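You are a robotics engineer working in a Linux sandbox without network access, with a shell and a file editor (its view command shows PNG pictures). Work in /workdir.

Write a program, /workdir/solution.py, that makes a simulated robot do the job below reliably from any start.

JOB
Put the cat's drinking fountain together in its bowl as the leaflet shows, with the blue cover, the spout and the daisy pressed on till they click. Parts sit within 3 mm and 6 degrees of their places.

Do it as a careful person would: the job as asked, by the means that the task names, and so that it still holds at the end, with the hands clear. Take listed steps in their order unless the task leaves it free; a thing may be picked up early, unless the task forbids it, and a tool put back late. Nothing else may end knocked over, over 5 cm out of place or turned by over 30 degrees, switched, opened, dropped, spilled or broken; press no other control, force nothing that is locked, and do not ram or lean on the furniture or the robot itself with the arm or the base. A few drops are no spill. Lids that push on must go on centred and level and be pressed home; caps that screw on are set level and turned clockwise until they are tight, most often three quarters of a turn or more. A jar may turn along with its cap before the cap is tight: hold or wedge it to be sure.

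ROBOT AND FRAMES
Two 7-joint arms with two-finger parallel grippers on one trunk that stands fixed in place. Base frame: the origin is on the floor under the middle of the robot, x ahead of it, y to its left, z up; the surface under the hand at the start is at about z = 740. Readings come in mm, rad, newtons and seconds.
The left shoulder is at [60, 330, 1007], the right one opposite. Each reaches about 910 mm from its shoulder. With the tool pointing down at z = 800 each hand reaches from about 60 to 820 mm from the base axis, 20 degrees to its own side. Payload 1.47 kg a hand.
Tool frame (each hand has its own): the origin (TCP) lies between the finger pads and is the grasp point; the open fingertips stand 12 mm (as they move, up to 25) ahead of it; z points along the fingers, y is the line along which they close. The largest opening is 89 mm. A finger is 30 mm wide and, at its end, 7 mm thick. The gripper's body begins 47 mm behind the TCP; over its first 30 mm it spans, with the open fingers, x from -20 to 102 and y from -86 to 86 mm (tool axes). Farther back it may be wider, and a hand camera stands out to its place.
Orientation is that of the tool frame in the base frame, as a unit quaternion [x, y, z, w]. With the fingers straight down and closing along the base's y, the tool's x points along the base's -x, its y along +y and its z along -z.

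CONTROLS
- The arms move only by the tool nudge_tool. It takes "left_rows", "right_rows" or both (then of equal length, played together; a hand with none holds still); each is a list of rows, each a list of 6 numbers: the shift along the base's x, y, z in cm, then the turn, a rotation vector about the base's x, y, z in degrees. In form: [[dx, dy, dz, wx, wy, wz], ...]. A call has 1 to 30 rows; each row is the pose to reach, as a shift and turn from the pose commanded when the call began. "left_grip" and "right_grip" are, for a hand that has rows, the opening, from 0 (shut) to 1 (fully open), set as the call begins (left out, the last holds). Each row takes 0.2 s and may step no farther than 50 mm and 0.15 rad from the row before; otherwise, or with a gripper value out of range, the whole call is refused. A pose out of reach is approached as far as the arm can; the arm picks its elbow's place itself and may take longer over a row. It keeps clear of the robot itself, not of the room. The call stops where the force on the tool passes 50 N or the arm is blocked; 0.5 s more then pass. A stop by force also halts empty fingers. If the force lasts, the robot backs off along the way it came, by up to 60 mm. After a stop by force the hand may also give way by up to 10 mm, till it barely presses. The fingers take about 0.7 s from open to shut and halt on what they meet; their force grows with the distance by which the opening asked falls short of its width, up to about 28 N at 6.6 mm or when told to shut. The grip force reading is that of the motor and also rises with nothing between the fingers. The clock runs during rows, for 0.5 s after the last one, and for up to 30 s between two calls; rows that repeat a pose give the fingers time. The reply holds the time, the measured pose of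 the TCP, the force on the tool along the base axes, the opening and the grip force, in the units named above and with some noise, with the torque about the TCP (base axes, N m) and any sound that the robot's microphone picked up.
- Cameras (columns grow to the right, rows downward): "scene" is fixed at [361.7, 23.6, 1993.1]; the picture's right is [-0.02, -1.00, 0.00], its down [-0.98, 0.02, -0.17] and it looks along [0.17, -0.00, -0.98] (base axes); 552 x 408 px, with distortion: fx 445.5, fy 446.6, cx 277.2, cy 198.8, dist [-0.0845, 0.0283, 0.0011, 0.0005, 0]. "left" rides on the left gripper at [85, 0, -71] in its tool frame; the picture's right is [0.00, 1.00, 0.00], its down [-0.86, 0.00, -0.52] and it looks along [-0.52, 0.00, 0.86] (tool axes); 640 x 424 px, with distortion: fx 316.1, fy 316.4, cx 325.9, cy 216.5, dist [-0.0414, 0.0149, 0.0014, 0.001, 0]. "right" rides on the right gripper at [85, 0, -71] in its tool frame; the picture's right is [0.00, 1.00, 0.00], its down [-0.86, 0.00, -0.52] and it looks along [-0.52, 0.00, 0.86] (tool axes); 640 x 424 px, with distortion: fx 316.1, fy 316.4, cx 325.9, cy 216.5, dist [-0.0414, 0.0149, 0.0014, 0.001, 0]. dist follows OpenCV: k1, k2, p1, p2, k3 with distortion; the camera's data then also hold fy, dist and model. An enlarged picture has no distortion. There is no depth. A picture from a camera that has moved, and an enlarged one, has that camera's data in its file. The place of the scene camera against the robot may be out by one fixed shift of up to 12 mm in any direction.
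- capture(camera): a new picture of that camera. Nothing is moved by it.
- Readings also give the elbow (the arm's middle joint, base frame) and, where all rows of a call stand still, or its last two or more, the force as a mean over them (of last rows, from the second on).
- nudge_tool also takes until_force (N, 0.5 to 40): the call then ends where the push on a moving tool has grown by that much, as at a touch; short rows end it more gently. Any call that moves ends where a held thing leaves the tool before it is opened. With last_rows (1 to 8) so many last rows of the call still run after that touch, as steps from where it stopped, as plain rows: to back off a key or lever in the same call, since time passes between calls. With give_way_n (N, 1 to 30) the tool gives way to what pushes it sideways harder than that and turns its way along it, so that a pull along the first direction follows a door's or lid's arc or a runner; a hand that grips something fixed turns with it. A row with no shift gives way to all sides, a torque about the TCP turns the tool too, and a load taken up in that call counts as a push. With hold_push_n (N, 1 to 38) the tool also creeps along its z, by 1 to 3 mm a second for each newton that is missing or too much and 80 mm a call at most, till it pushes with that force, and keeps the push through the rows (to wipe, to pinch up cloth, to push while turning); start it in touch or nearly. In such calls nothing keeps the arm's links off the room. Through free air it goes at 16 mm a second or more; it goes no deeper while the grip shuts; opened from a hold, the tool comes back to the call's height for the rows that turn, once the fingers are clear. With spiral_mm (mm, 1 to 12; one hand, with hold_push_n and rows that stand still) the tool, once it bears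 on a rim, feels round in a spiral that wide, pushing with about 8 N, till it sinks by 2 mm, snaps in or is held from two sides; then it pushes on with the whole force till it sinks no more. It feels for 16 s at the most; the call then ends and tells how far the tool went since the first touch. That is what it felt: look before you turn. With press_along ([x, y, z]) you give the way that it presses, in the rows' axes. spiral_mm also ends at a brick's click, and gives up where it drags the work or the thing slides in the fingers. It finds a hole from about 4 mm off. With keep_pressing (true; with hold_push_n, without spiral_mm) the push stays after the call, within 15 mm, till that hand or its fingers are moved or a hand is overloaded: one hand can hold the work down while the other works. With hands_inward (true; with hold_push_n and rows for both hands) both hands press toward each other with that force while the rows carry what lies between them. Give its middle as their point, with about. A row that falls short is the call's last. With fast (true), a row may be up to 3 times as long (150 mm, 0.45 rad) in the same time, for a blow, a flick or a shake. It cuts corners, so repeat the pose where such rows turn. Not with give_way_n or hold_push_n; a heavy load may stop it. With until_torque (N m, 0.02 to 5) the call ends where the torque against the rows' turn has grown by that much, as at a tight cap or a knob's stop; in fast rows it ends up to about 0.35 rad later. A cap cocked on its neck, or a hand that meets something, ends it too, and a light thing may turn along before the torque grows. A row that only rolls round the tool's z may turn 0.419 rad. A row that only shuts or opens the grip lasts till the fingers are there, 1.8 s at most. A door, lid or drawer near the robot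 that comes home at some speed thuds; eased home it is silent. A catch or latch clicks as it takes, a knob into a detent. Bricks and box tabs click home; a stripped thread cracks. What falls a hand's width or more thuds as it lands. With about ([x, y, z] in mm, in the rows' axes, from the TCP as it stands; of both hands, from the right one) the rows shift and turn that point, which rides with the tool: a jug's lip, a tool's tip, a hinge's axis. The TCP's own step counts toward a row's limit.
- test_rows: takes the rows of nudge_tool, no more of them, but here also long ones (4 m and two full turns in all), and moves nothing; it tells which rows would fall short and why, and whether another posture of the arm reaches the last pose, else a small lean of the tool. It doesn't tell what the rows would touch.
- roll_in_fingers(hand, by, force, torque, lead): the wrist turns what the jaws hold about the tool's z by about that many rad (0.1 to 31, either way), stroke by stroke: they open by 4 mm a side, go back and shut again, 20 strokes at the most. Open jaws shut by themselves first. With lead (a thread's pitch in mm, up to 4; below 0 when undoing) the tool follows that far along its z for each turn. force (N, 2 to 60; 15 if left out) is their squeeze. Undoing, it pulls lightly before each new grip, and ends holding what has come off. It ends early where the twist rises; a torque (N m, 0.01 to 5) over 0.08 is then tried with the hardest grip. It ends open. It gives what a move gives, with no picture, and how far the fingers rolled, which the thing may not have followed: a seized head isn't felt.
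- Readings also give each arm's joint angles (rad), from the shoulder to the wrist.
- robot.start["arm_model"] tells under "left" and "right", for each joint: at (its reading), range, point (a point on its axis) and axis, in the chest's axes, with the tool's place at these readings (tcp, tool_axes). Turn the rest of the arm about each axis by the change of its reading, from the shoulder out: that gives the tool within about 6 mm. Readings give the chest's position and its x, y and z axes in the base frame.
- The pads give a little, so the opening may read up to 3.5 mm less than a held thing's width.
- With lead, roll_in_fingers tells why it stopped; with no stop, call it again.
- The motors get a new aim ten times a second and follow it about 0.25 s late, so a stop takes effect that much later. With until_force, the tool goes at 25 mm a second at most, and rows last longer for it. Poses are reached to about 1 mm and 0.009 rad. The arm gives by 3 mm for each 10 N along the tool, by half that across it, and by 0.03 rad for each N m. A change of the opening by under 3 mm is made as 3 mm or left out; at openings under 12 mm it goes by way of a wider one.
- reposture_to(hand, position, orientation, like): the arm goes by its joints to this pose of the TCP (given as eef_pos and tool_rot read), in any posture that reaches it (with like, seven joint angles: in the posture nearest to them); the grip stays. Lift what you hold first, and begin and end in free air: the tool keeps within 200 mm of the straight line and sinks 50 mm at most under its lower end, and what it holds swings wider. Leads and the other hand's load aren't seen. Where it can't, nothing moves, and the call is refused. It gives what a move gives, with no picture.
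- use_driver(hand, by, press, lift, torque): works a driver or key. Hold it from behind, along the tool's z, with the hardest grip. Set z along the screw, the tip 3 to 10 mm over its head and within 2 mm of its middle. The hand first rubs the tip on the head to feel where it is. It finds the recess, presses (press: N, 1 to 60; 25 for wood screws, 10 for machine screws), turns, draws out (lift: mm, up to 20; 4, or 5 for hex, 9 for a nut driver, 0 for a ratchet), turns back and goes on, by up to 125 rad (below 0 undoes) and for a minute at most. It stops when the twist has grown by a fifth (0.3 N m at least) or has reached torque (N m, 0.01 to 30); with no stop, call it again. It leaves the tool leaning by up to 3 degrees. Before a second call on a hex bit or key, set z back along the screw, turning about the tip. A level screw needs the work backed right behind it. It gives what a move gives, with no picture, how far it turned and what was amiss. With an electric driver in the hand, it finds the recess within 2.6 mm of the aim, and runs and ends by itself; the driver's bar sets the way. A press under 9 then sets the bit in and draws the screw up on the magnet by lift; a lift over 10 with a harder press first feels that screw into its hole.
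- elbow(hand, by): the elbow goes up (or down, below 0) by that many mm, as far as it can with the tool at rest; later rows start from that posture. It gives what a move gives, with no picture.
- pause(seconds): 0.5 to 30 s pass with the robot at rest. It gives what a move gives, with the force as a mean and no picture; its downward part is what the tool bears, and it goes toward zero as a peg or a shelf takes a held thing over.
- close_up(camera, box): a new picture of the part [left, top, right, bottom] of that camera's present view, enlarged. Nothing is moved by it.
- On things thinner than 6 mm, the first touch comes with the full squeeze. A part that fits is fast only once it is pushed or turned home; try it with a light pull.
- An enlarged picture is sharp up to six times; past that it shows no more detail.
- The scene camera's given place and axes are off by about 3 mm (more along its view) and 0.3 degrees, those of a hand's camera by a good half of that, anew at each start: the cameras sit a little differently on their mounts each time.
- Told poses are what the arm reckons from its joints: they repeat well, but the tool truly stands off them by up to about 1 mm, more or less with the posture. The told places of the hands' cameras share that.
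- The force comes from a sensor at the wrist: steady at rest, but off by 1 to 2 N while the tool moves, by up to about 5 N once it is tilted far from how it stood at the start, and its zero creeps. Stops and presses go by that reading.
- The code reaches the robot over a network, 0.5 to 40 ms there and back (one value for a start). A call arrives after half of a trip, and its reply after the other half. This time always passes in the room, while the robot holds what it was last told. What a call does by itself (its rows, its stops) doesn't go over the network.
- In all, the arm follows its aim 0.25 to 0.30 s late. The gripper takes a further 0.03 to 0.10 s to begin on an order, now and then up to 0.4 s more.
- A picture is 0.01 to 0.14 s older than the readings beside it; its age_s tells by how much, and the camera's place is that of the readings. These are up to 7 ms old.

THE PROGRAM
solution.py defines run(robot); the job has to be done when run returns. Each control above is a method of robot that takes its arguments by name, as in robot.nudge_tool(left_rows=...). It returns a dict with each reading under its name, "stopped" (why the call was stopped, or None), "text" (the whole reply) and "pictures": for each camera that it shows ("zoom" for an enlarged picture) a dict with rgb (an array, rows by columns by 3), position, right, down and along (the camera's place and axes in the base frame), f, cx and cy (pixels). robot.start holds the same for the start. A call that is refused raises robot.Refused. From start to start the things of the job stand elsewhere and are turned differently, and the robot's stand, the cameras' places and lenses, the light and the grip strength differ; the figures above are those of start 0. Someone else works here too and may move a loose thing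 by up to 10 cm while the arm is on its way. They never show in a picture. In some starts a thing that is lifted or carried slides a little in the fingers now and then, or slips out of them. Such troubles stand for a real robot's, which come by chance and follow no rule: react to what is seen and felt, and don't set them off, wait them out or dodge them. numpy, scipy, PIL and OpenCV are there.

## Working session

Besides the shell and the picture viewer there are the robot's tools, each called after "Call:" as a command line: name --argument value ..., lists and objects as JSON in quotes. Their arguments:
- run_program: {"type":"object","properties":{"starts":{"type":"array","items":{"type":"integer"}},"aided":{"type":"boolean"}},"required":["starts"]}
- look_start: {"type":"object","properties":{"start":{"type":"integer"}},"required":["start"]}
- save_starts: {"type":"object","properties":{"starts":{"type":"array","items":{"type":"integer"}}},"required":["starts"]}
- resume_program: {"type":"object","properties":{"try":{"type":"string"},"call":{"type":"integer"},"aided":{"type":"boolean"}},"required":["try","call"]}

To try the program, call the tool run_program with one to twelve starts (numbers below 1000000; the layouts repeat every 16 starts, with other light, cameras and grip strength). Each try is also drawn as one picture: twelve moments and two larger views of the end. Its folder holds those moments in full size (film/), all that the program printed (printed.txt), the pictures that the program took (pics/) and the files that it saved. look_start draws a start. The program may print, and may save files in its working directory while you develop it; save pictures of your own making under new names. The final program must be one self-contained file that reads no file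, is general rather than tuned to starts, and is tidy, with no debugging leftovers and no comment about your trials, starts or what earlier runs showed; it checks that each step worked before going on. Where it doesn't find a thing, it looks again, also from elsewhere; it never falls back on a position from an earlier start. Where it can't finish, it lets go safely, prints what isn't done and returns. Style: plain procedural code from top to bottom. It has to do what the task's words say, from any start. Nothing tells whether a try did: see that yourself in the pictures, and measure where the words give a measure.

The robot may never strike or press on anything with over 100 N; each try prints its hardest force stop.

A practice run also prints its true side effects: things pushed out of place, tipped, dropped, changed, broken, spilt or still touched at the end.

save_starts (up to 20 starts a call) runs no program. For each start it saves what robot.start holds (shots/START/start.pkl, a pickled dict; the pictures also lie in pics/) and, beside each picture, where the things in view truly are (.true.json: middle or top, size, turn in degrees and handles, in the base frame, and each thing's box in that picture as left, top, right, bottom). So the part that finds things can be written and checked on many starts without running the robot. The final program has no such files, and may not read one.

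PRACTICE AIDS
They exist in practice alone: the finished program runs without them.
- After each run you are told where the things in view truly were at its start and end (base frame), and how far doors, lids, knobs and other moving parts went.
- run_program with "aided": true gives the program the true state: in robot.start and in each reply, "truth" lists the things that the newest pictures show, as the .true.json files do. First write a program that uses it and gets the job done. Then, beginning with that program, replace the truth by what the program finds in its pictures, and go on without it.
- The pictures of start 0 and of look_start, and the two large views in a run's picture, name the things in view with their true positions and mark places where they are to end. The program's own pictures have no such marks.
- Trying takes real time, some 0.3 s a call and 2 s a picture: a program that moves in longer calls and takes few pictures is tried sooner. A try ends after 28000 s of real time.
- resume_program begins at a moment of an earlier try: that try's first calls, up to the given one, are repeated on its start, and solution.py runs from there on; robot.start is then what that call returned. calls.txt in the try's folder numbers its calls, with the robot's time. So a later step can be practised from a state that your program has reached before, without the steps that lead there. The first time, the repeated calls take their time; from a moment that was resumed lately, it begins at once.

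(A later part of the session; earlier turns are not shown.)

```bash
cd /workdir && ls && wc -l src/*.py && cat src/a_geometry.py src/b_models.py
```

```text
__pycache__
dev
keep
pics
runs
shots
solution.py
src
start0
  209 src/a_geometry.py
  171 src/b_models.py
  214 src/c_vision.py
  138 src/d_spot.py
  250 src/e_motion.py
  167 src/f_plan.py
  483 src/g_job.py
 1632 total
"""Put the cat's drinking fountain together in its bowl, as the leaflet shows.

The scene camera finds the parts. A hand camera then measures each part on the
table, in the fingers and in its place by fitting a model of it to the edges in
the picture. Lengths are in mm and angles in degrees; a pose is a 4 x 4 matrix.
"""
import functools
import re
from types import SimpleNamespace

import cv2
import numpy as np
from scipy.spatial.transform import Rotation

X, Y, Z = np.eye(3)


# ---------------------------------------------------------------- poses

def frame(position=(0, 0, 0), turn=(0, 0, 0)):
    """The pose with this position and this rotation vector."""
    pose = np.eye(4)
    pose[:3, :3] = Rotation.from_rotvec(np.radians(turn)).as_matrix()
    pose[:3, 3] = position
    return pose


def inverse(pose):
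    return np.linalg.inv(pose)


def apply(pose, points):
    return np.asarray(points, float) @ pose[:3, :3].T + pose[:3, 3]


def shifted(pose, shift):
    return frame(shift) @ pose


def turned(pose, turn, about=None):
    """The pose turned by a rotation vector about a point, by default its origin."""
    about = pose[:3, 3] if about is None else about
    return frame(about, turn) @ frame(-about) @ pose


def turn_between(start, end):
    return np.degrees(Rotation.from_matrix(end[:3, :3] @ start[:3, :3].T).as_rotvec())


def length(vectors):
    return np.linalg.norm(vectors, axis=-1)


def unit(vectors):
    return vectors / np.maximum(length(vectors), 1e-9)[..., None]


def heading(angle):
    return np.array([np.cos(np.radians(angle)), np.sin(np.radians(angle)), 0.0])


def bearing(vector):
    return np.degrees(np.arctan2(vector[..., 1], vector[..., 0]))


def wrap(angle, period=360):
    return (angle + period / 2) % period - period / 2


def upright_turn(axis):
    """The least rotation vector that brings the vertical onto this axis."""
    across = np.cross(Z, axis)
    return unit(across) * np.degrees(np.arctan2(length(across), axis[2]))


def lean(pose):
    """How far the pose's z axis is from pointing up."""
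    return np.degrees(np.arccos(np.clip(pose[..., 2, 2], -1, 1)))


def first(option):
    return option[0]


def grid(one, other, reach, step):
    """Shifts along two axes, up to reach either way."""
    count = int(round(reach / step))
    a, b = np.mgrid[-count:count + 1, -count:count + 1].reshape(2, -1) * float(step)
    return a[:, None] * one + b[:, None] * other


# ---------------------------------------------------------------- shapes
# A solid is a box cut to a ring round the z axis, [x0, x1, y0, y1, z0, z1, r0, r1],
# turned by a yaw and with a colour. An edge point is [place, direction, radius]:
# with a radius it is the middle of a rounded edge, which is seen by its outline.

WOOD, DARK, LIGHT, BLUE, YELLOW = range(5)
FAR = 1e4


def tube(colour, r0, r1, z0, z1, x0=-FAR, y0=-FAR, yaw=0):
    return [max(x0, -r1), r1, max(y0, -r1), r1, z0, z1, r0, r1, yaw, colour]


def box(colour, x0, x1, y0, y1, z0, z1, yaw=0):
    return [x0, x1, y0, y1, z0, z1, 0, FAR, yaw, colour]


def edge(points, directions, radius):
    points, directions = np.broadcast_arrays(points, directions)
    return np.vstack([np.c_[points, directions, np.full(len(points), r)]
                      for r in {radius, -radius}])


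def line(start, end, radius=0, step=1.0):
    start, end = np.array(start, float), np.array(end, float)
    count = max(2, int(length(end - start) / step))
    share = (np.arange(count)[:, None] + 0.5) / count
    return edge(start + share * (end - start), unit(end - start), radius)


def circle(r, z, radius=0, arc=(0, 360), x=0, stretch=1):
    count = max(4, int((arc[1] - arc[0]) * np.sqrt(r + radius) / 18))
    angle = np.radians(arc[0] + (arc[1] - arc[0]) * (np.arange(count) + 0.5) / count)
    cos, sin, zero = np.cos(angle), np.sin(angle), np.zeros(count)
    return edge(np.c_[x + stretch * r * cos, r * sin, zero + z],
                unit(np.c_[-stretch * sin, cos, zero]), radius)


def wall(r, z0, z1):
    return line((0, 0, z0), (0, 0, z1), r)


def copies(edges, count, start=0):
    """The edges repeated evenly round the z axis."""
    edges = np.vstack(edges)
    turns = [frame(turn=Z * (start + 360 * k / count)) for k in range(count)]
    return np.vstack([np.c_[apply(t, edges[:, :3]), apply(t, edges[:, 3:6]), edges[:, 6]]
                      for t in turns])


def mirrored(edges):
    """The edges and their mirror image in the x-z plane."""
    edges = np.vstack(edges)
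    return np.vstack([edges, edges * [1, -1, 1, 1, -1, 1, 1]])


def shape(solids, edges, **facts):
    """A model, with the middle of its edges, their reach from it, and their radius and height."""
    edges = np.vstack(edges)
    middle = (edges[:, :3].min(0) + edges[:, :3].max(0)) / 2
    return dict(solids=np.array(solids, float), edges=edges, middle=middle,
                size=np.max(length(edges[:, :3] - middle) + edges[:, 6]),
                radius=np.max(length(edges[:, :2] - middle[:2]) + edges[:, 6]),
                height=edges[:, 2].max(), **facts)


def middle_of(model, pose):
    return apply(pose, model["middle"])


def edge_points(model, pose):
    return apply(pose, model["edges"][:, :3])


def in_solids(solids, points):
    """The coordinates of points in each solid's own frame, as solids by points."""
    cos, sin = np.cos(np.radians(solids[:, 8:9])), np.sin(np.radians(solids[:, 8:9]))
    x, y, z = points.T
    return x * cos + y * sin, y * cos - x * sin, z + 0 * cos


def clearance(model, pose, points):
    """How far each point is from the model; below zero inside it."""
    solids = model["solids"]
    x, y, z = in_solids(solids, apply(inverse(pose), points))
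    x0, x1, y0, y1, z0, z1, r0, r1 = solids[:, :8].T[:, :, None]
    r = np.hypot(x, y)
    hole = np.where(r0 > 0, r0 - r, -FAR)
    return np.max([x0 - x, x - x1, y0 - y, y - y1, z0 - z, z - z1, r - r1, hole], 0).min(0)


def first_hits(model, pose, eye, points, grow=0.0):
    """For each solid and point, the share of the way from the eye where the solid is met."""
    solids, back = model["solids"], inverse(pose)
    origin = in_solids(solids, apply(back, [eye]))
    way = [p - o + 1e-7 for p, o in zip(in_solids(solids, apply(back, points)), origin)]
    enter, leave = 0.0, np.inf
    for k in range(3):
        a = (solids[:, 2 * k, None] - grow - origin[k]) / way[k]
        b = (solids[:, 2 * k + 1, None] + grow - origin[k]) / way[k]
        enter, leave = np.maximum(enter, np.minimum(a, b)), np.minimum(leave, np.maximum(a, b))
    square = way[0] ** 2 + way[1] ** 2
    nearest = -(origin[0] * way[0] + origin[1] * way[1]) / square
    miss = (origin[0] + nearest * way[0]) ** 2 + (origin[1] + nearest * way[1]) ** 2
    bore = np.where(solids[:, 6:7] > 0, np.maximum(solids[:, 6:7] - grow, 0), 0)
    outer = np.sqrt(np.maximum((solids[:, 7:8] + grow) ** 2 - miss, 0) / square)
    inner = np.sqrt(np.maximum(bore ** 2 - miss, 0) / square)
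    enter, leave = np.maximum(enter, nearest - outer), np.minimum(leave, nearest + outer)
    enter = np.where(np.abs(enter - nearest) < inner, nearest + inner, enter)
    return np.where(enter < leave, enter, np.inf)


def unhidden(eye, points, things, grow):
    """Which points the eye sees past all things, each a model and its pose."""
    free = np.ones(len(points), bool)
    for model, pose in things:
        free &= first_hits(model, pose, eye, points, grow).min(0) >= 1
    return free


# ---------------------------------------------------------------- the gripper

DOWN = frame(turn=180 * Y)
FULLY_OPEN = 88.8


def tip(gap):
    """How far the fingertips stand ahead of the TCP at this opening."""
    return np.sqrt(55.2 ** 2 - (gap - 18.2) ** 2 / 4) - 29.9


def pair(x, y0, y1, z0, z1):
    return [box(DARK, -x, x, y0, y1, z0, z1), box(DARK, -x, x, -y1, -y0, z0, z1)]


def fingers(gap):
    """Both fingers with their links, in the tool frame."""
    y, z = 0.506 * gap, tip(gap)
    solids = (pair(13, y, y + 7, z - 41, z) + pair(16, y, y + 7, z - 41, z - 2)
              + pair(8, y, y + 14, z - 41, z - 11) + pair(17, y, y + 26, z - 60, z - 36))
    return shape(solids, [mirrored([
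        line((12.8, y + 2.5, z - 3.2), (12.8, y + 6.3, z - 3.2), 3.2, 0.3),
        line((16, y + 7.05, z - 3), (16, y + 7.05, z - 19), 0, 0.7),
        line((7.8, y + 14.15, z - 13), (7.8, y + 14.15, z - 23), 0, 0.7),
        line((7.8, y + 10, z - 11.1), (7.8, y + 13, z - 11.1), 0, 0.3),
        line((-11, y, z - 0.9), (11, y, z - 0.9)),
        line((-14.85, y, z - 5), (-14.85, y, z - 30)),
        line((14.85, y, z - 5), (14.85, y, z - 30))])])


@functools.cache
def hand_points(gap, spacing=7):
    """Points on the skin of the whole gripper, its camera included; closest on the fingers."""
    knuckle = 54 + 0.37 * gap
    solids = [*fingers(gap)["solids"], *pair(17, knuckle - 22, knuckle, -70, -36),
              box(DARK, -21, 30, -52, 52, -79, -47), box(DARK, -40, 40, -52, 52, -190, -79),
              box(DARK, -57, -32, -17, 17, -119, -83), box(DARK, 74, 106, -14, 14, -98, -66),
              box(DARK, 40, 86, -10, 10, -125, -92)]
    points = []
    for solid in solids:
        ends = np.reshape(solid[:6], (3, 2))
        step = spacing if ends[2, 1] > -30 else spacing + 6
        axes = [np.linspace(low, high, int((high - low) / step) + 2) for low, high in ends]
        block = np.stack(np.meshgrid(*axes), -1).reshape(-1, 3)
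        points.append(block[np.isclose(block[:, :, None], ends).any((1, 2))])
    return np.vstack(points)


# ---------------------------------------------------------------- the parts
# Each stands on the origin of its frame and looks the same again after a turn by its
# period. Seat is its height over the table when it is in place, entry how far over the
# seat it first meets the other parts, and slack how far over the seat it may be let go.
# Tipped lists its other ways of resting: the lean, the spin and the origin's height.

def grip(point, yaw, width, depth, ask=0, spare=8, roll=0, cost=0):
    """A hold on this point, that deep in the fingers, which close along y turned by yaw."""
    return dict(pose=frame(point, yaw * Z) @ frame(turn=roll * X) @ DOWN,
                width=width, depth=depth, ask=ask, open=round(width + 2 * spare), cost=cost)


BOWL = shape(
    [tube(BLUE, 87.2, 91.8, 60, 89), tube(BLUE, 76, 90, 0, 60), tube(BLUE, 0, 80, 0, 8),
     *[box(BLUE, 26.2, 28.9, -23.9, 23.9, 8, 15.4, yaw) for yaw in (0, 180)]],
    [circle(89.5, 88.1, 2.4),
     copies([line((26.2, -21, 15.5), (26.2, 21, 15.5), 0, 2),
             line((28.9, -24, 15.5), (28.9, 24, 15.5), 0, 2),
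             mirrored([line((12.2, 21.15, 15.5), (26, 21.15, 15.5)),
                       line((12.2, 23.9, 15.5), (29, 23.9, 15.5)),
                       line((12.2, 21.15, 15.5), (12.2, 23.9, 15.5))])], 2)],
    period=180)

MOTOR = shape(
    [box(DARK, -24.6, 24.6, -17.3, 17.3, 2, 28.5), box(DARK, -22.3, 22.3, -19.6, 19.6, 2, 28.5),
     box(DARK, -22.3, 22.3, -17.3, 17.3, 0, 29.8), tube(DARK, 15.65, 17.6, 29, 33)],
    [copies([*[line((-22, 17.2, z), (22, 17.2, z), 2.65, 2) for z in (3, 27.5)],
             *[line((22.25, -17, z), (22.25, 17, z), 2.65, 2) for z in (3, 27.5)],
             *[line((22.25, y, 3), (22.25, y, 27), 2.65, 2) for y in (-17.2, 17.2)]], 2),
     circle(17.6, 33), circle(15.65, 33), circle(15.65, 30.1), circle(6.2, 30.1)],
    period=180, seat=8, entry=8, slack=3, on=["bowl"],
    tipped=[(90, 0, 24.9), (90, 90, 19.9), (180, 0, 33)],
    grips=[grip((0, 0, 22), 90, 50, 9), grip((0, 0, 22), 0, 40, 9, cost=1)])

ROTOR = shape(
    [tube(DARK, 0, 5.45, 0, 16), tube(LIGHT, 0, 2.7, 16, 26),
     *[box(LIGHT, -10, 10, -1, 1, 16, 23.9, yaw) for yaw in (0, 60, 120)]],
    [wall(5.45, 1, 15), circle(5.45, 0.1),
     copies([mirrored([line((3.5, 1, 23.9), (9.5, 1, 23.9), 0, 0.8),
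                       line((10, 1, 17), (10, 1, 23.4), 0, 1.2)]),
             line((10, -0.5, 23.9), (10, 0.5, 23.9))], 6)],
    period=60, seat=22, entry=19, slack=9.5, drop=7, on=["motor"], tight=True, spins=True,
    tipped=[(77, 30, 5.3), (162, 30, 25.6)],
    grips=[grip((0, 0, 21), 0, 18.3, 7), grip((0, 0, 20), 90, 20, 6, cost=4)])

COVER = shape(
    [tube(BLUE, 0, 15, 0, 13.5), tube(BLUE, 0, 13.5, 0, 15), tube(BLUE, 0, 5, 15, 26),
     tube(BLUE, 0, 4, 15, 27)],
    [circle(15, 0), wall(15, 1, 13), circle(15, 13.5), circle(5.1, 15.1), wall(5, 16, 25),
     circle(5, 26), circle(4, 27), circle(2.95, 27)],
    period=0, seat=38, entry=10, slack=2.4, on=["motor"], press=(15, 14), tight=True,
    tipped=[(90, 0, 15), (129, 0, 20.1)],
    grips=[grip((0, 0, 10.5), 0, 29.6, 4.5)])

FOAM = shape(
    [tube(DARK, 18.6, 29, 2, 16), tube(DARK, 18.6, 27, 0, 17.9)],
    [circle(27.1, 2, 1.95), wall(29.05, 3, 15), circle(27.1, 16, 1.95), circle(18.6, 17.9),
     circle(18.6, 0)],
    period=0, seat=38, entry=15, slack=2, on=["motor", "cover"], soft=True,
    tipped=[(90, 0, 29)],
    grips=[grip((0, 0, 11), 0, 58, 6, ask=53)])

SPOUT = shape(
    [tube(LIGHT, 0, 9.55, 0, 5), tube(LIGHT, 0, 8.05, 0, 67.8), tube(LIGHT, 0, 6, 60, 76.8),
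     tube(LIGHT, 0, 5, 60, 77.8)],
    [circle(9.55, 0), wall(9.55, 1, 5), line((0, 0, 10), (0, 0, 66), 8.05, 1.5), circle(8.05, 67.8),
     wall(6, 69, 76), circle(5.05, 77.8), circle(3.9, 77.8)],
    period=0, seat=53, entry=12, slack=4, on=["cover"], press=(78, 0), tight=True,
    tipped=[(91.4, 0, 9.6)],
    grips=[grip((0, 0, 56), 0, 16.1, 9)])

TRAY = shape(
    [tube(LIGHT, 83, 85.6, 0, 26), tube(LIGHT, 10, 83, 0, 3), tube(LIGHT, 10, 13, 0, 11.8),
     *[box(LIGHT, -1.5, 1.5, 12, 83, 0, 16.6, yaw) for yaw in (0, 180)]],
    [circle(85.7, 26), circle(83, 26), circle(85.4, 0), circle(13.05, 11.8), circle(10, 11.8),
     copies([line((x, 15, 16.6), (x, 80, 16.6)) for x in (-1.5, 1.5)], 2),
     copies([line((30, y, 3.2), (66, y, 3.2), 0, 12) for y in (-0.7, 0.7)], 24, 7.5)],
    period=180, seat=60, entry=71, slack=2.5, on=["spout", "bowl"],
    grips=[grip((0, 33, 12), 90, 2.8, 6, spare=6)]
    + [grip(84.3 * heading(yaw) + 19 * Z, yaw + side, 2.6, 8, spare=6, cost=3)
       for yaw in range(-60, 61, 30) for side in (-90, 90)])

FILTER = shape(
    [tube(LIGHT, 15.6, 81.1, 0, 9.2, 3.2), box(BLUE, 25, 60, -2, 2, 9, 23.3),
     tube(DARK, 23, 74.4, 9, 10.7, 10, 8.9), tube(DARK, 23, 74.4, 9, 10.7, 8.9, 10, -90)],
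    [mirrored([circle(81.15, 9.2, 0, (0, 86)), circle(81.15, 0, 0, (0, 86)),
               *[line((3.2, 18, z), (3.2, 78, z), 0, 3) for z in (0, 9.2)],
               circle(15.6, 9.2, 0, (0, 70)), circle(74.45, 10.7, 0, (10, 78)),
               line((9.95, 24, 10.7), (9.95, 68, 10.7), 0, 2),
               line((24, 8.9, 10.7), (68, 8.9, 10.7), 0, 2),
               line((27, 2.05, 23.2), (58, 2.05, 23.2), 0, 2)])],
    period=360, seat=63, entry=23, slack=4, on=["tray"],
    grips=[grip((42, 0, 18.5), yaw, 4.4, 6, spare=6, cost=yaw / 100) for yaw in (0, 180)])

DISH = shape(
    [tube(LIGHT, 9, 90, 0, 2.5), tube(LIGHT, 9, 11.9, 0, 5.7), tube(LIGHT, 90.5, 92, 2, 8),
     tube(LIGHT, 93.5, 95, 8, 13), tube(LIGHT, 94.7, 96.2, 13, 15.8)],
    [circle(96.2, 15.85), circle(88.3, 2.5), circle(11.9, 5.7), circle(9, 5.7)],
    period=0, seat=90, entry=41, slack=4, on=["spout"],
    grips=[grip((92.8, 0, 10), 90 * side, 4, 6, spare=4.5, roll=22 * side) for side in (-1, 1)])

DAISY = shape(
    [tube(DARK, 0, 10, 0, 13), tube(LIGHT, 10, 16, 13, 17.3), tube(LIGHT, 16, 24, 17, 21.5),
     *[box(LIGHT, 20, 27.5, -6, 6, 20, 21.8, yaw) for yaw in range(30, 360, 60)],
     tube(YELLOW, 0, 9.6, 13, 22), tube(YELLOW, 0, 7.5, 13, 25.8)],
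    [copies([circle(9.6, 22, 0, (-85, 85), 21.8, 0.77)], 6, 30), circle(10.1, 17.4),
     circle(3, 21, 6.8), circle(10, 0)],
    period=60, seat=121, entry=10, slack=4, on=["spout"], press=(27.5, 0), tight=True, soft=True,
    tipped=[(47.5, 0, 7.4), (80, 0, 23.7), (166, 0, 27.7)],
    grips=[grip((0, 0, 20.5), yaw, 55, 9, ask=47, cost=0.5 * (yaw == 0)) for yaw in (0, 30)])

MODELS = {"bowl": BOWL, "motor": MOTOR, "rotor": ROTOR, "cover": COVER, "foam ring": FOAM,
          "spout": SPOUT, "tray": TRAY, "first filter": FILTER, "second filter": FILTER,
          "dish": DISH, "daisy": DAISY}
TABLE = 740.0


def rests(model):
    """The poses in which the part can rest on the table, upright first."""
    return [frame((TABLE + height) * Z, angle * Y) @ frame(turn=spin * Z)
            for angle, spin, height in [(0, 0, 0)] + model.get("tipped", [])]
```

```bash
cd /workdir && cat src/c_vision.py src/d_spot.py
```

```text
# ---------------------------------------------------------------- measuring in pictures

def camera_pose(data):
    pose = frame(data["position"])
    pose[:3, :3] = Rotation.from_matrix(
        np.array([data["right"], data["down"], data["along"]]).T).as_matrix()
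    return pose


def contrast(slope, level):
    """Edge strength from 0 to 1, for a slope in grey values per pixel at this brightness."""
    square = (slope / (0.9 + 0.012 * level)) ** 2
    return square / (square + 1)


def as_picture(data, pose, others=()):
    """A picture from this pose, with the things that may hide what is looked for.

    Its field holds each edge as a vector at twice its angle.
    """
    rgb = np.float32(data["rgb"])
    smooth = cv2.GaussianBlur(rgb, (0, 0), 1.5)
    dx, dy = (cv2.Sobel(smooth, -1, 1 - k, k, scale=0.125) for k in (0, 1))
    double = np.dstack([(dx * dx - dy * dy).mean(2), (2 * dx * dy).mean(2)])
    field = unit(double) * contrast(np.sqrt(length(double)), smooth.mean(2))[..., None]
    return dict(rgb=rgb, smooth=cv2.GaussianBlur(rgb, (0, 0), 1.0), fields={0: np.float32(field)},
                pose=pose, f=data["f"], middle=np.array([data["cx"], data["cy"]]), others=others)


def project(picture, points):
    seen = (points - picture["pose"][:3, 3]) @ picture["pose"][:3, :3]
    return seen[..., :2] / np.maximum(seen[..., 2:], 1) * picture["f"] + picture["middle"]


def pixels_per_mm(picture, point):
    return picture["f"] / max((point - picture["pose"][:3, 3]) @ picture["pose"][:3, 2], 30)


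def within(picture, pixels, border=0):
    size = np.array(picture["rgb"].shape[1::-1])
    return np.all((pixels >= border) & (pixels <= size - 1 - border), -1)


def sample(image, pixels):
    """The image's values at pixels given as rows by columns by two."""
    return cv2.remap(image, np.float32(pixels), None, cv2.INTER_LINEAR,
                     borderMode=cv2.BORDER_REPLICATE)


def outline(picture, model, pose):
    """The points of the model's edges that the camera sees, and the way across each."""
    eye, edges = picture["pose"][:3, 3], model["edges"]
    points, along, radius = apply(pose, edges[:, :3]), edges[:, 3:6] @ pose[:3, :3].T, edges[:, 6:]
    side = np.cross(along, eye - points)
    share = np.clip(radius / np.maximum(length(side), 1e-6)[:, None], -1, 1)
    side = unit(side)
    points = points + radius * (side * np.sqrt(1 - share ** 2) + np.cross(side, along) * share)
    pixels = project(picture, points)
    ahead = project(picture, points + along) - pixels
    keep = (within(picture, pixels, 4) & (np.abs(share[:, 0]) < 1)
            & (length(ahead) > 0.3 * pixels_per_mm(picture, pose[:3, 3]))
            & unhidden(eye, points, [(model, pose)], -0.2)
            & unhidden(eye, points, picture["others"], 1.2))
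    return points[keep], unit(ahead[keep])[:, ::-1] * [1, -1]


def agreement(picture, model, pose, shifts, step):
    """For each shift of the pose, how well the model's edges agree with the picture's."""
    points, across = outline(picture, model, pose)
    if len(points) < 15:
        return np.zeros(len(shifts))
    if step not in picture["fields"]:
        blur = max(0.7, 0.5 * step * pixels_per_mm(picture, pose[:3, 3]))
        field = cv2.GaussianBlur(picture["fields"][0], (0, 0), blur)
        picture["fields"][step] = field * float(max(1, 0.5 * blur))
    some = np.linspace(0, len(points) - 1, min(len(points), 300 if len(shifts) < 900 else 120))
    a, b = across[some.astype(int)].T
    pixels = project(picture, points[some.astype(int)] + shifts[:, None])
    agree = (sample(picture["fields"][step], pixels) * np.c_[a * a - b * b, 2 * a * b]).sum(-1)
    return (np.minimum(agree, 1) * within(picture, pixels)).mean(1)


def best_shift(pictures, model, pose, shifts, step):
    """The best agreement with the pictures among these shifts, and the pose shifted so."""
    scores = np.mean([agreement(picture, model, pose, shifts, step) for picture in pictures], 0)
    return scores.max(), shifted(pose, shifts[scores.argmax()]) if scores.max() > 0 else pose


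def search_edges(pictures, model, poses, shifts, step):
    """Of these poses, each with all shifts, the one that agrees best with the pictures."""
    return max((best_shift(pictures, model, pose, shifts, step) for pose in poses), key=first)[1]


def nearest_edges(picture, pixels, across, reach):
    """How many pixels across from each of these an edge lies, and how clear it is."""
    steps = np.arange(-int(reach) - 3, int(reach) + 4)
    rays = pixels[:, None] + steps[:, None] * across[:, None]
    along = across[:, None, ::-1] * [1, -1]
    profile = np.mean([sample(picture["smooth"], rays + k * along) for k in (-2, 0, 2)], 0)
    slope = length(profile[:, 2:] - profile[:, :-2]) / (2 * np.sqrt(3))
    before, here, after = slope[:, :-2], slope[:, 1:-1], slope[:, 2:]
    clear = contrast(here, profile[:, 2:-2].mean(2)) * (here >= before) * (here > after)
    best = (clear * here ** 0.3 * np.exp(-(steps[2:-2] / reach) ** 2)).argmax(1)
    pick = np.arange(len(best)), best
    between = (after - before)[pick] / np.maximum(2 * (2 * here - before - after)[pick], 1e-6)
    return steps[2:-2][best] + np.clip(between, -0.5, 0.5), clear[pick]


def misfits(picture, model, pose, axes, about, window):
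    """A row for each visible edge point: how far off the picture's edge lies, how clear that
    is, and how shifts along the axes, turns about them and a change of size move the point."""
    points, across = outline(picture, model, pose)
    if not len(points):
        return np.zeros((0, 9))
    pixels = project(picture, points)
    moves = [*axes.T, *[np.cross(np.radians(axis), points - about) for axis in axes.T],
             (points - middle_of(model, pose)) / model["size"]]
    effects = [((project(picture, points + move / 10) - pixels) * across).sum(1) * 10
               for move in moves]
    return np.array([*nearest_edges(picture, pixels, across, window), *effects]).T


def fit(pictures, model, pose, doubt, expected=None, axes=np.eye(3), pivot=None, reach=1.5):
    """Move the pose till the model's edges lie on those in the pictures.

    Doubt tells how far it may be from the expected pose, along these axes and about them
    at the pivot. Blur may make the thing look a little larger or smaller than it is.
    Returns the pose and the share of the visible edges that were found.
    """
    expected = pose if expected is None else expected
    pivot = model["middle"] if pivot is None else pivot
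    stiffness, share = np.diag(1 / np.square([*doubt, 0.2])), 0.0
    for narrowing in (1, 0.7, 0.5, 0.35, 0.25, 0.25):
        scale, about = pixels_per_mm(pictures[0], middle_of(model, pose)), apply(pose, pivot)
        window, noise = max(2.5, reach * narrowing * scale), 0.3 + 0.08 * scale
        rows = np.vstack([misfits(one, model, pose, axes, about, window) for one in pictures])
        if len(rows) < 15:
            return pose, 0.0
        offsets, clear, effect, change = rows[:, 0], rows[:, 1], rows[:, 2:], np.zeros(7)
        strayed = np.r_[(about - apply(expected, pivot)) @ axes,
                        turn_between(expected, pose) @ axes, 0]
        for softness in (1, 0.6, 0.4, 0.3):
            misfit = (offsets - effect @ change) / max(noise, softness * window)
            weight = clear / (1 + misfit ** 2) ** 2 * min(1, 40 / len(rows)) / noise ** 2
            change = np.linalg.solve(effect.T * weight @ effect + stiffness,
                                     effect.T * weight @ offsets - stiffness @ strayed)
        pose = shifted(turned(pose, axes @ change[3:6], about), axes @ change[:3])
        share = np.mean((clear > 0.5) & (np.abs(offsets - effect @ change) < 0.8 + 0.2 * scale))
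    return pose, share


def turns_of(model, pose, step, span=180):
    """The pose turned about the vertical in steps, as far as that makes a difference."""
    period = model["period"] if abs(pose[2, 2]) > 0.99 else 360
    count = int(min(span, period / 2) / step)
    middle = middle_of(model, pose)
    return [turned(pose, k * step * Z, middle) for k in sorted(range(-count, count + 1), key=abs)]


def locate(pictures, model, pose, reach, span=0, tilt=0.1):
    """Find a resting thing up to reach from this pose, and turned by up to span."""
    while reach > 1:
        step = max(0.5, reach / 8)
        turn = min(10, 80 * step / model["radius"])
        pose = search_edges(pictures, model, turns_of(model, pose, turn, span),
                            grid(X, Y, reach, step), step)
        reach, span = 1.5 * step, min(span, turn)
    yaw = 3 if model["period"] or lean(pose) > 10 else 0.01
    return fit(pictures, model, pose, [2, 2, 0.3 + 0.3 * tilt, tilt, tilt, yaw], reach=1)


def fallen_poses(model, turn):
    """The thing turned every way that it may come to lie, in steps of this angle."""
    return [frame(turn=angle * heading(towards)) @ frame(turn=spin * Z) @ frame(-model["middle"])
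            for angle in np.arange(0, 45 if model["radius"] > 50 else 185, turn)
            for towards in np.arange(0, 360, turn / max(np.sin(np.radians(angle)), 0.01))
            for spin in np.arange(0, model["period"] or 1, turn)]


def new_edges(picture):
    """The picture without the edges of the things that are known."""
    known = np.zeros(picture["rgb"].shape[:2], np.uint8)
    for model, pose in picture["others"]:
        known[tuple(np.int32(project(picture, outline(picture, model, pose)[0]) + 0.5).T[::-1])] = 1
    unknown = cv2.dilate(known, np.ones((5, 5))) == 0
    return dict(picture, fields={0: picture["fields"][0] * unknown[..., None]}, others=())


def locate_fallen(pictures, model, place, things):
    """Find a thing that lies anyhow near this place, on the table or on these things.

    Returns the pose and how well its edges agree with those that nothing else explains.
    """
    floor, sky = grid(X, Y, 200, 2) + [*place[:2], TABLE], place + 1e5 * Z
    hits = np.min([first_hits(*thing, sky, floor).min(0) for thing in things], 0, initial=1)
    tops = np.float32(sky[2] + hits * (TABLE - sky[2])).reshape(201, 201).T
    step, edges = np.clip(model["size"] / 10, 2.5, 5), model["edges"][::5]
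    plain, shifts, rough = [new_edges(one) for one in pictures], grid(X, Y, 85, step), []
    for pose in fallen_poses(model, np.degrees(2.4 * step / model["size"])):
        points = apply(pose, edges[:, :3]) - np.abs(edges[:, 6:]) * Z
        cells = (points[:, :2] + shifts[:, None, :2]) / 2 + 100
        for support in [tops] + [cv2.erode(tops, np.ones((9, 9)))] * (model["radius"] > 50):
            shifts[:, 2] = (sample(support, cells) - points[:, 2]).max(1) - place[2]
            rough.append(best_shift(plain, model, shifted(pose, place), shifts, step))
    nearby = np.vstack([grid(X, Y, step, step / 2) + k * step * Z for k in range(-3, 4)])
    fine = []
    for _, pose in sorted(rough, key=first)[-40:]:
        pose = search_edges(plain, model, [pose], nearby, step / 2)
        for reach in (1.5 * step, step, 1.5):
            pose = fit(pictures, model, pose, [3, 3, 3, 8, 8, 8], reach=reach)[0]
        fine.append(best_shift(plain, model, pose, np.zeros((1, 3)), 0.5))
    return max(fine, key=first)[::-1]


# ---------------------------------------------------------------- finding things by colour

def plan_view(pictures):
    """Pictures from one place, joined to a view straight down on the table at 1 px a mm."""
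    eye = pictures[0]["pose"][:3, 3]
    x, y = np.mgrid[1020:270:-1, 680:-680:-1]
    rgb, seen = np.zeros(x.shape + (3,), np.float32), np.zeros(x.shape, bool)
    for picture in pictures:
        pixels = project(picture, np.dstack([x, y, 0 * x + TABLE]))
        inside = within(picture, pixels)
        rgb[inside], seen = sample(picture["rgb"], pixels)[inside], seen | inside
    data = dict(rgb=rgb, f=eye[2] - TABLE, cx=680 - eye[1], cy=1020 - eye[0])
    return dict(as_picture(data, frame(eye, 180 * unit(X - Y))), seen=seen)


def ramp(value, low, high):
    return np.clip((value - low) / (high - low), 0, 1)


def colour_shares(view):
    """For each colour, how much each pixel looks like it, judged against the wood."""
    logs = np.log(cv2.GaussianBlur(view["rgb"], (0, 0), 0.7) + 6)
    tints = np.dstack([logs[..., 2] - logs[..., 0], logs[..., 1]])
    usual = np.median(tints[view["seen"]], 0)
    plain = np.float32(view["seen"] & np.all(np.abs(tints - usual) < [0.15, 0.4], -1))[..., None]
    sums = cv2.blur(np.float32(np.dstack([(tints - usual) * plain, plain])), (121, 121))
    blueness, light = np.moveaxis(tints - usual - sums[..., :2] / (sums[..., 2:] + 0.02), -1, 0)
    blue = ramp(blueness, 0.55, 0.75)
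    yellow = ramp(blueness, -0.25, -0.5)
    dark = ramp(light, -0.45, -0.7) * (1 - blue)
    pale = ramp(blueness, 0.08, 0.2) * (1 - blue - dark)
    wood = np.clip(1 - blue - yellow - dark - pale, 0, 1)
    shares = np.float32([wood, dark, pale, blue, yellow])
    shares[1:] = 0.75 * shares[1:] + 0.25 * (1 - wood)
    shares *= view["seen"]
    shares[WOOD] += ~view["seen"]
    return shares


def footprint(view, model, pose, step, border):
    """Points that the camera would see of the thing and of the table round it, with colours."""
    eye, reach = view["pose"][:3, 3], np.hypot(model["radius"], model["height"] / 2) + border
    rays = middle_of(model, pose) + grid(X, Y, reach, step) - eye
    rays *= (TABLE - eye[2]) / rays[:, 2:]
    hits = first_hits(model, pose, eye, eye + rays)
    way, side = hits.min(0), int(round(np.sqrt(len(rays))))
    apart = cv2.distanceTransform(np.uint8(way > 1.1).reshape(side, side), cv2.DIST_L2, 3).ravel()
    keep = (way <= 1.1) | ((apart * step > 0.3 * border) & (apart * step <= border))
    colours = np.where(way <= 1.1, model["solids"][hits.argmin(0), 9], WOOD)
    return (eye + rays * np.minimum(way, 1)[:, None])[keep], colours[keep].astype(int)


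def colour_match(view, shares, model, pose, shifts):
    """How well the thing's colours agree with the view at each shift, from 0 to 1."""
    size = max(model["radius"], 0.3 * model["height"])
    points, colours = footprint(view, model, pose, 0.7 + size / 18, 5 + size / 12)
    logs = []
    for colour in np.unique(colours):
        some = points[colours == colour]
        if len(some) >= 0.02 * len(points):
            some = some[np.random.default_rng(0).permutation(len(some))[:100]]
            pixels = project(view, some + shifts[:, None])
            logs.append(np.log(sample(shares[colour], pixels).mean(1) + 0.01))
    return np.exp(np.mean(logs, 0))


def match_at(view, shares, model, rests, spot):
    """How well a thing, resting in one of these ways, explains a patch seen at this spot."""
    eye, step = view["pose"][:3, 3], 1 + model["radius"] / 25
    shifts, score, best = grid(X, Y, 5 * step, step), 0.0, None
    round_look = model is BOWL or model is TRAY
    for rest in rests:
        middle = middle_of(model, rest)
        place = eye + (spot - eye) * (eye[2] - middle[2]) / (eye[2] - spot[2])
        for pose in turns_of(model, shifted(rest, place - middle), 360 if round_look else 15):
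            scores = colour_match(view, shares, model, pose, shifts)
            if scores.max() > score:
                score, best = scores.max(), shifted(pose, shifts[scores.argmax()])
    if score < 0.55:
        return 0.0, best
    best = search_edges([view], model, turns_of(model, best, 12), grid(X, Y, 6 + 2.5 * step, 2), 2)
    best = search_edges([view], model, turns_of(model, best, 4), grid(X, Y, 3, 1), 1)
    best, share = fit([view], model, best, [3, 3, 0.1, 0.1, 0.1, 10], reach=3)
    return score * (0.5 + share), best


def patches(shares, least):
    """The spots on the table where something that wide, or wider, covers the wood."""
    depth = cv2.distanceTransform(np.uint8(shares[WOOD] < 0.5), cv2.DIST_L2, 3)
    _, _, sizes, middles = cv2.connectedComponentsWithStats(np.uint8(depth > least / 2))
    return [np.array([1020 - row, 680 - column, TABLE])
            for size, (column, row) in zip(sizes[1:, 4], middles[1:]) if size > 20]


def blank_out(shares, mask):
    shares[:, cv2.dilate(np.uint8(mask), np.ones((7, 7))) > 0] = np.float32([[0.8]] + [[0.1]] * 4)


def covered_by(view, model, pose):
    points, _ = footprint(view, model, pose, 1.5, 0)
    hull = cv2.convexHull(np.int32(project(view, points)))
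    return cv2.fillConvexPoly(np.zeros(view["seen"].shape, np.uint8), hull, 1)


def share_out(view, shares, rests, least):
    """Give each patch to the thing that explains it best. Rests tells how each may lie."""
    found, matches = {}, {}
    while len(found) < len(rests):
        keys = [(name, *np.round(spot)) for name in rests if name not in found
                for spot in patches(shares, least)]
        for name, *spot in set(keys) - set(matches):
            matches[name, *spot] = match_at(view, shares, MODELS[name], rests[name], np.array(spot))
        key = max(keys, key=lambda key: matches[key][0], default=None)
        if key is None or matches[key][0] < 0.45:
            break
        found[key[0]] = matches[key][1]
        blank_out(shares, covered_by(view, MODELS[key[0]], found[key[0]]))
    return found


def spot_things(view, rests, earlier, placed):
    """Find these things in a plan view, first where they lay earlier; also the room round them."""
    shares = colour_shares(view)
    found = {name: pose for name, pose in earlier.items() if name in placed
             or colour_match(view, shares, MODELS[name], pose, grid(X, Y, 4, 2)).max() > 0.6}
    for name, pose in found.items():
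        blank_out(shares, covered_by(view, MODELS[name], pose))
    sought = {name: ways for name, ways in rests.items() if name not in found}
    wide = {name: sought.pop(name) for name in list(sought) if MODELS[name]["radius"] > 50}
    found |= share_out(view, shares, wide, 50)
    other = np.pad((shares[WOOD] < 0.5) | ~view["seen"], 1, constant_values=True)
    other[:, :50] = other[:, -50:] = True
    labels = cv2.connectedComponents(np.uint8(other))[1]
    room = labels[1:-1, 1:-1] == labels[0, 0]
    blank_out(shares, room)
    return found | share_out(view, shares, sought, 4), room & view["seen"]
```

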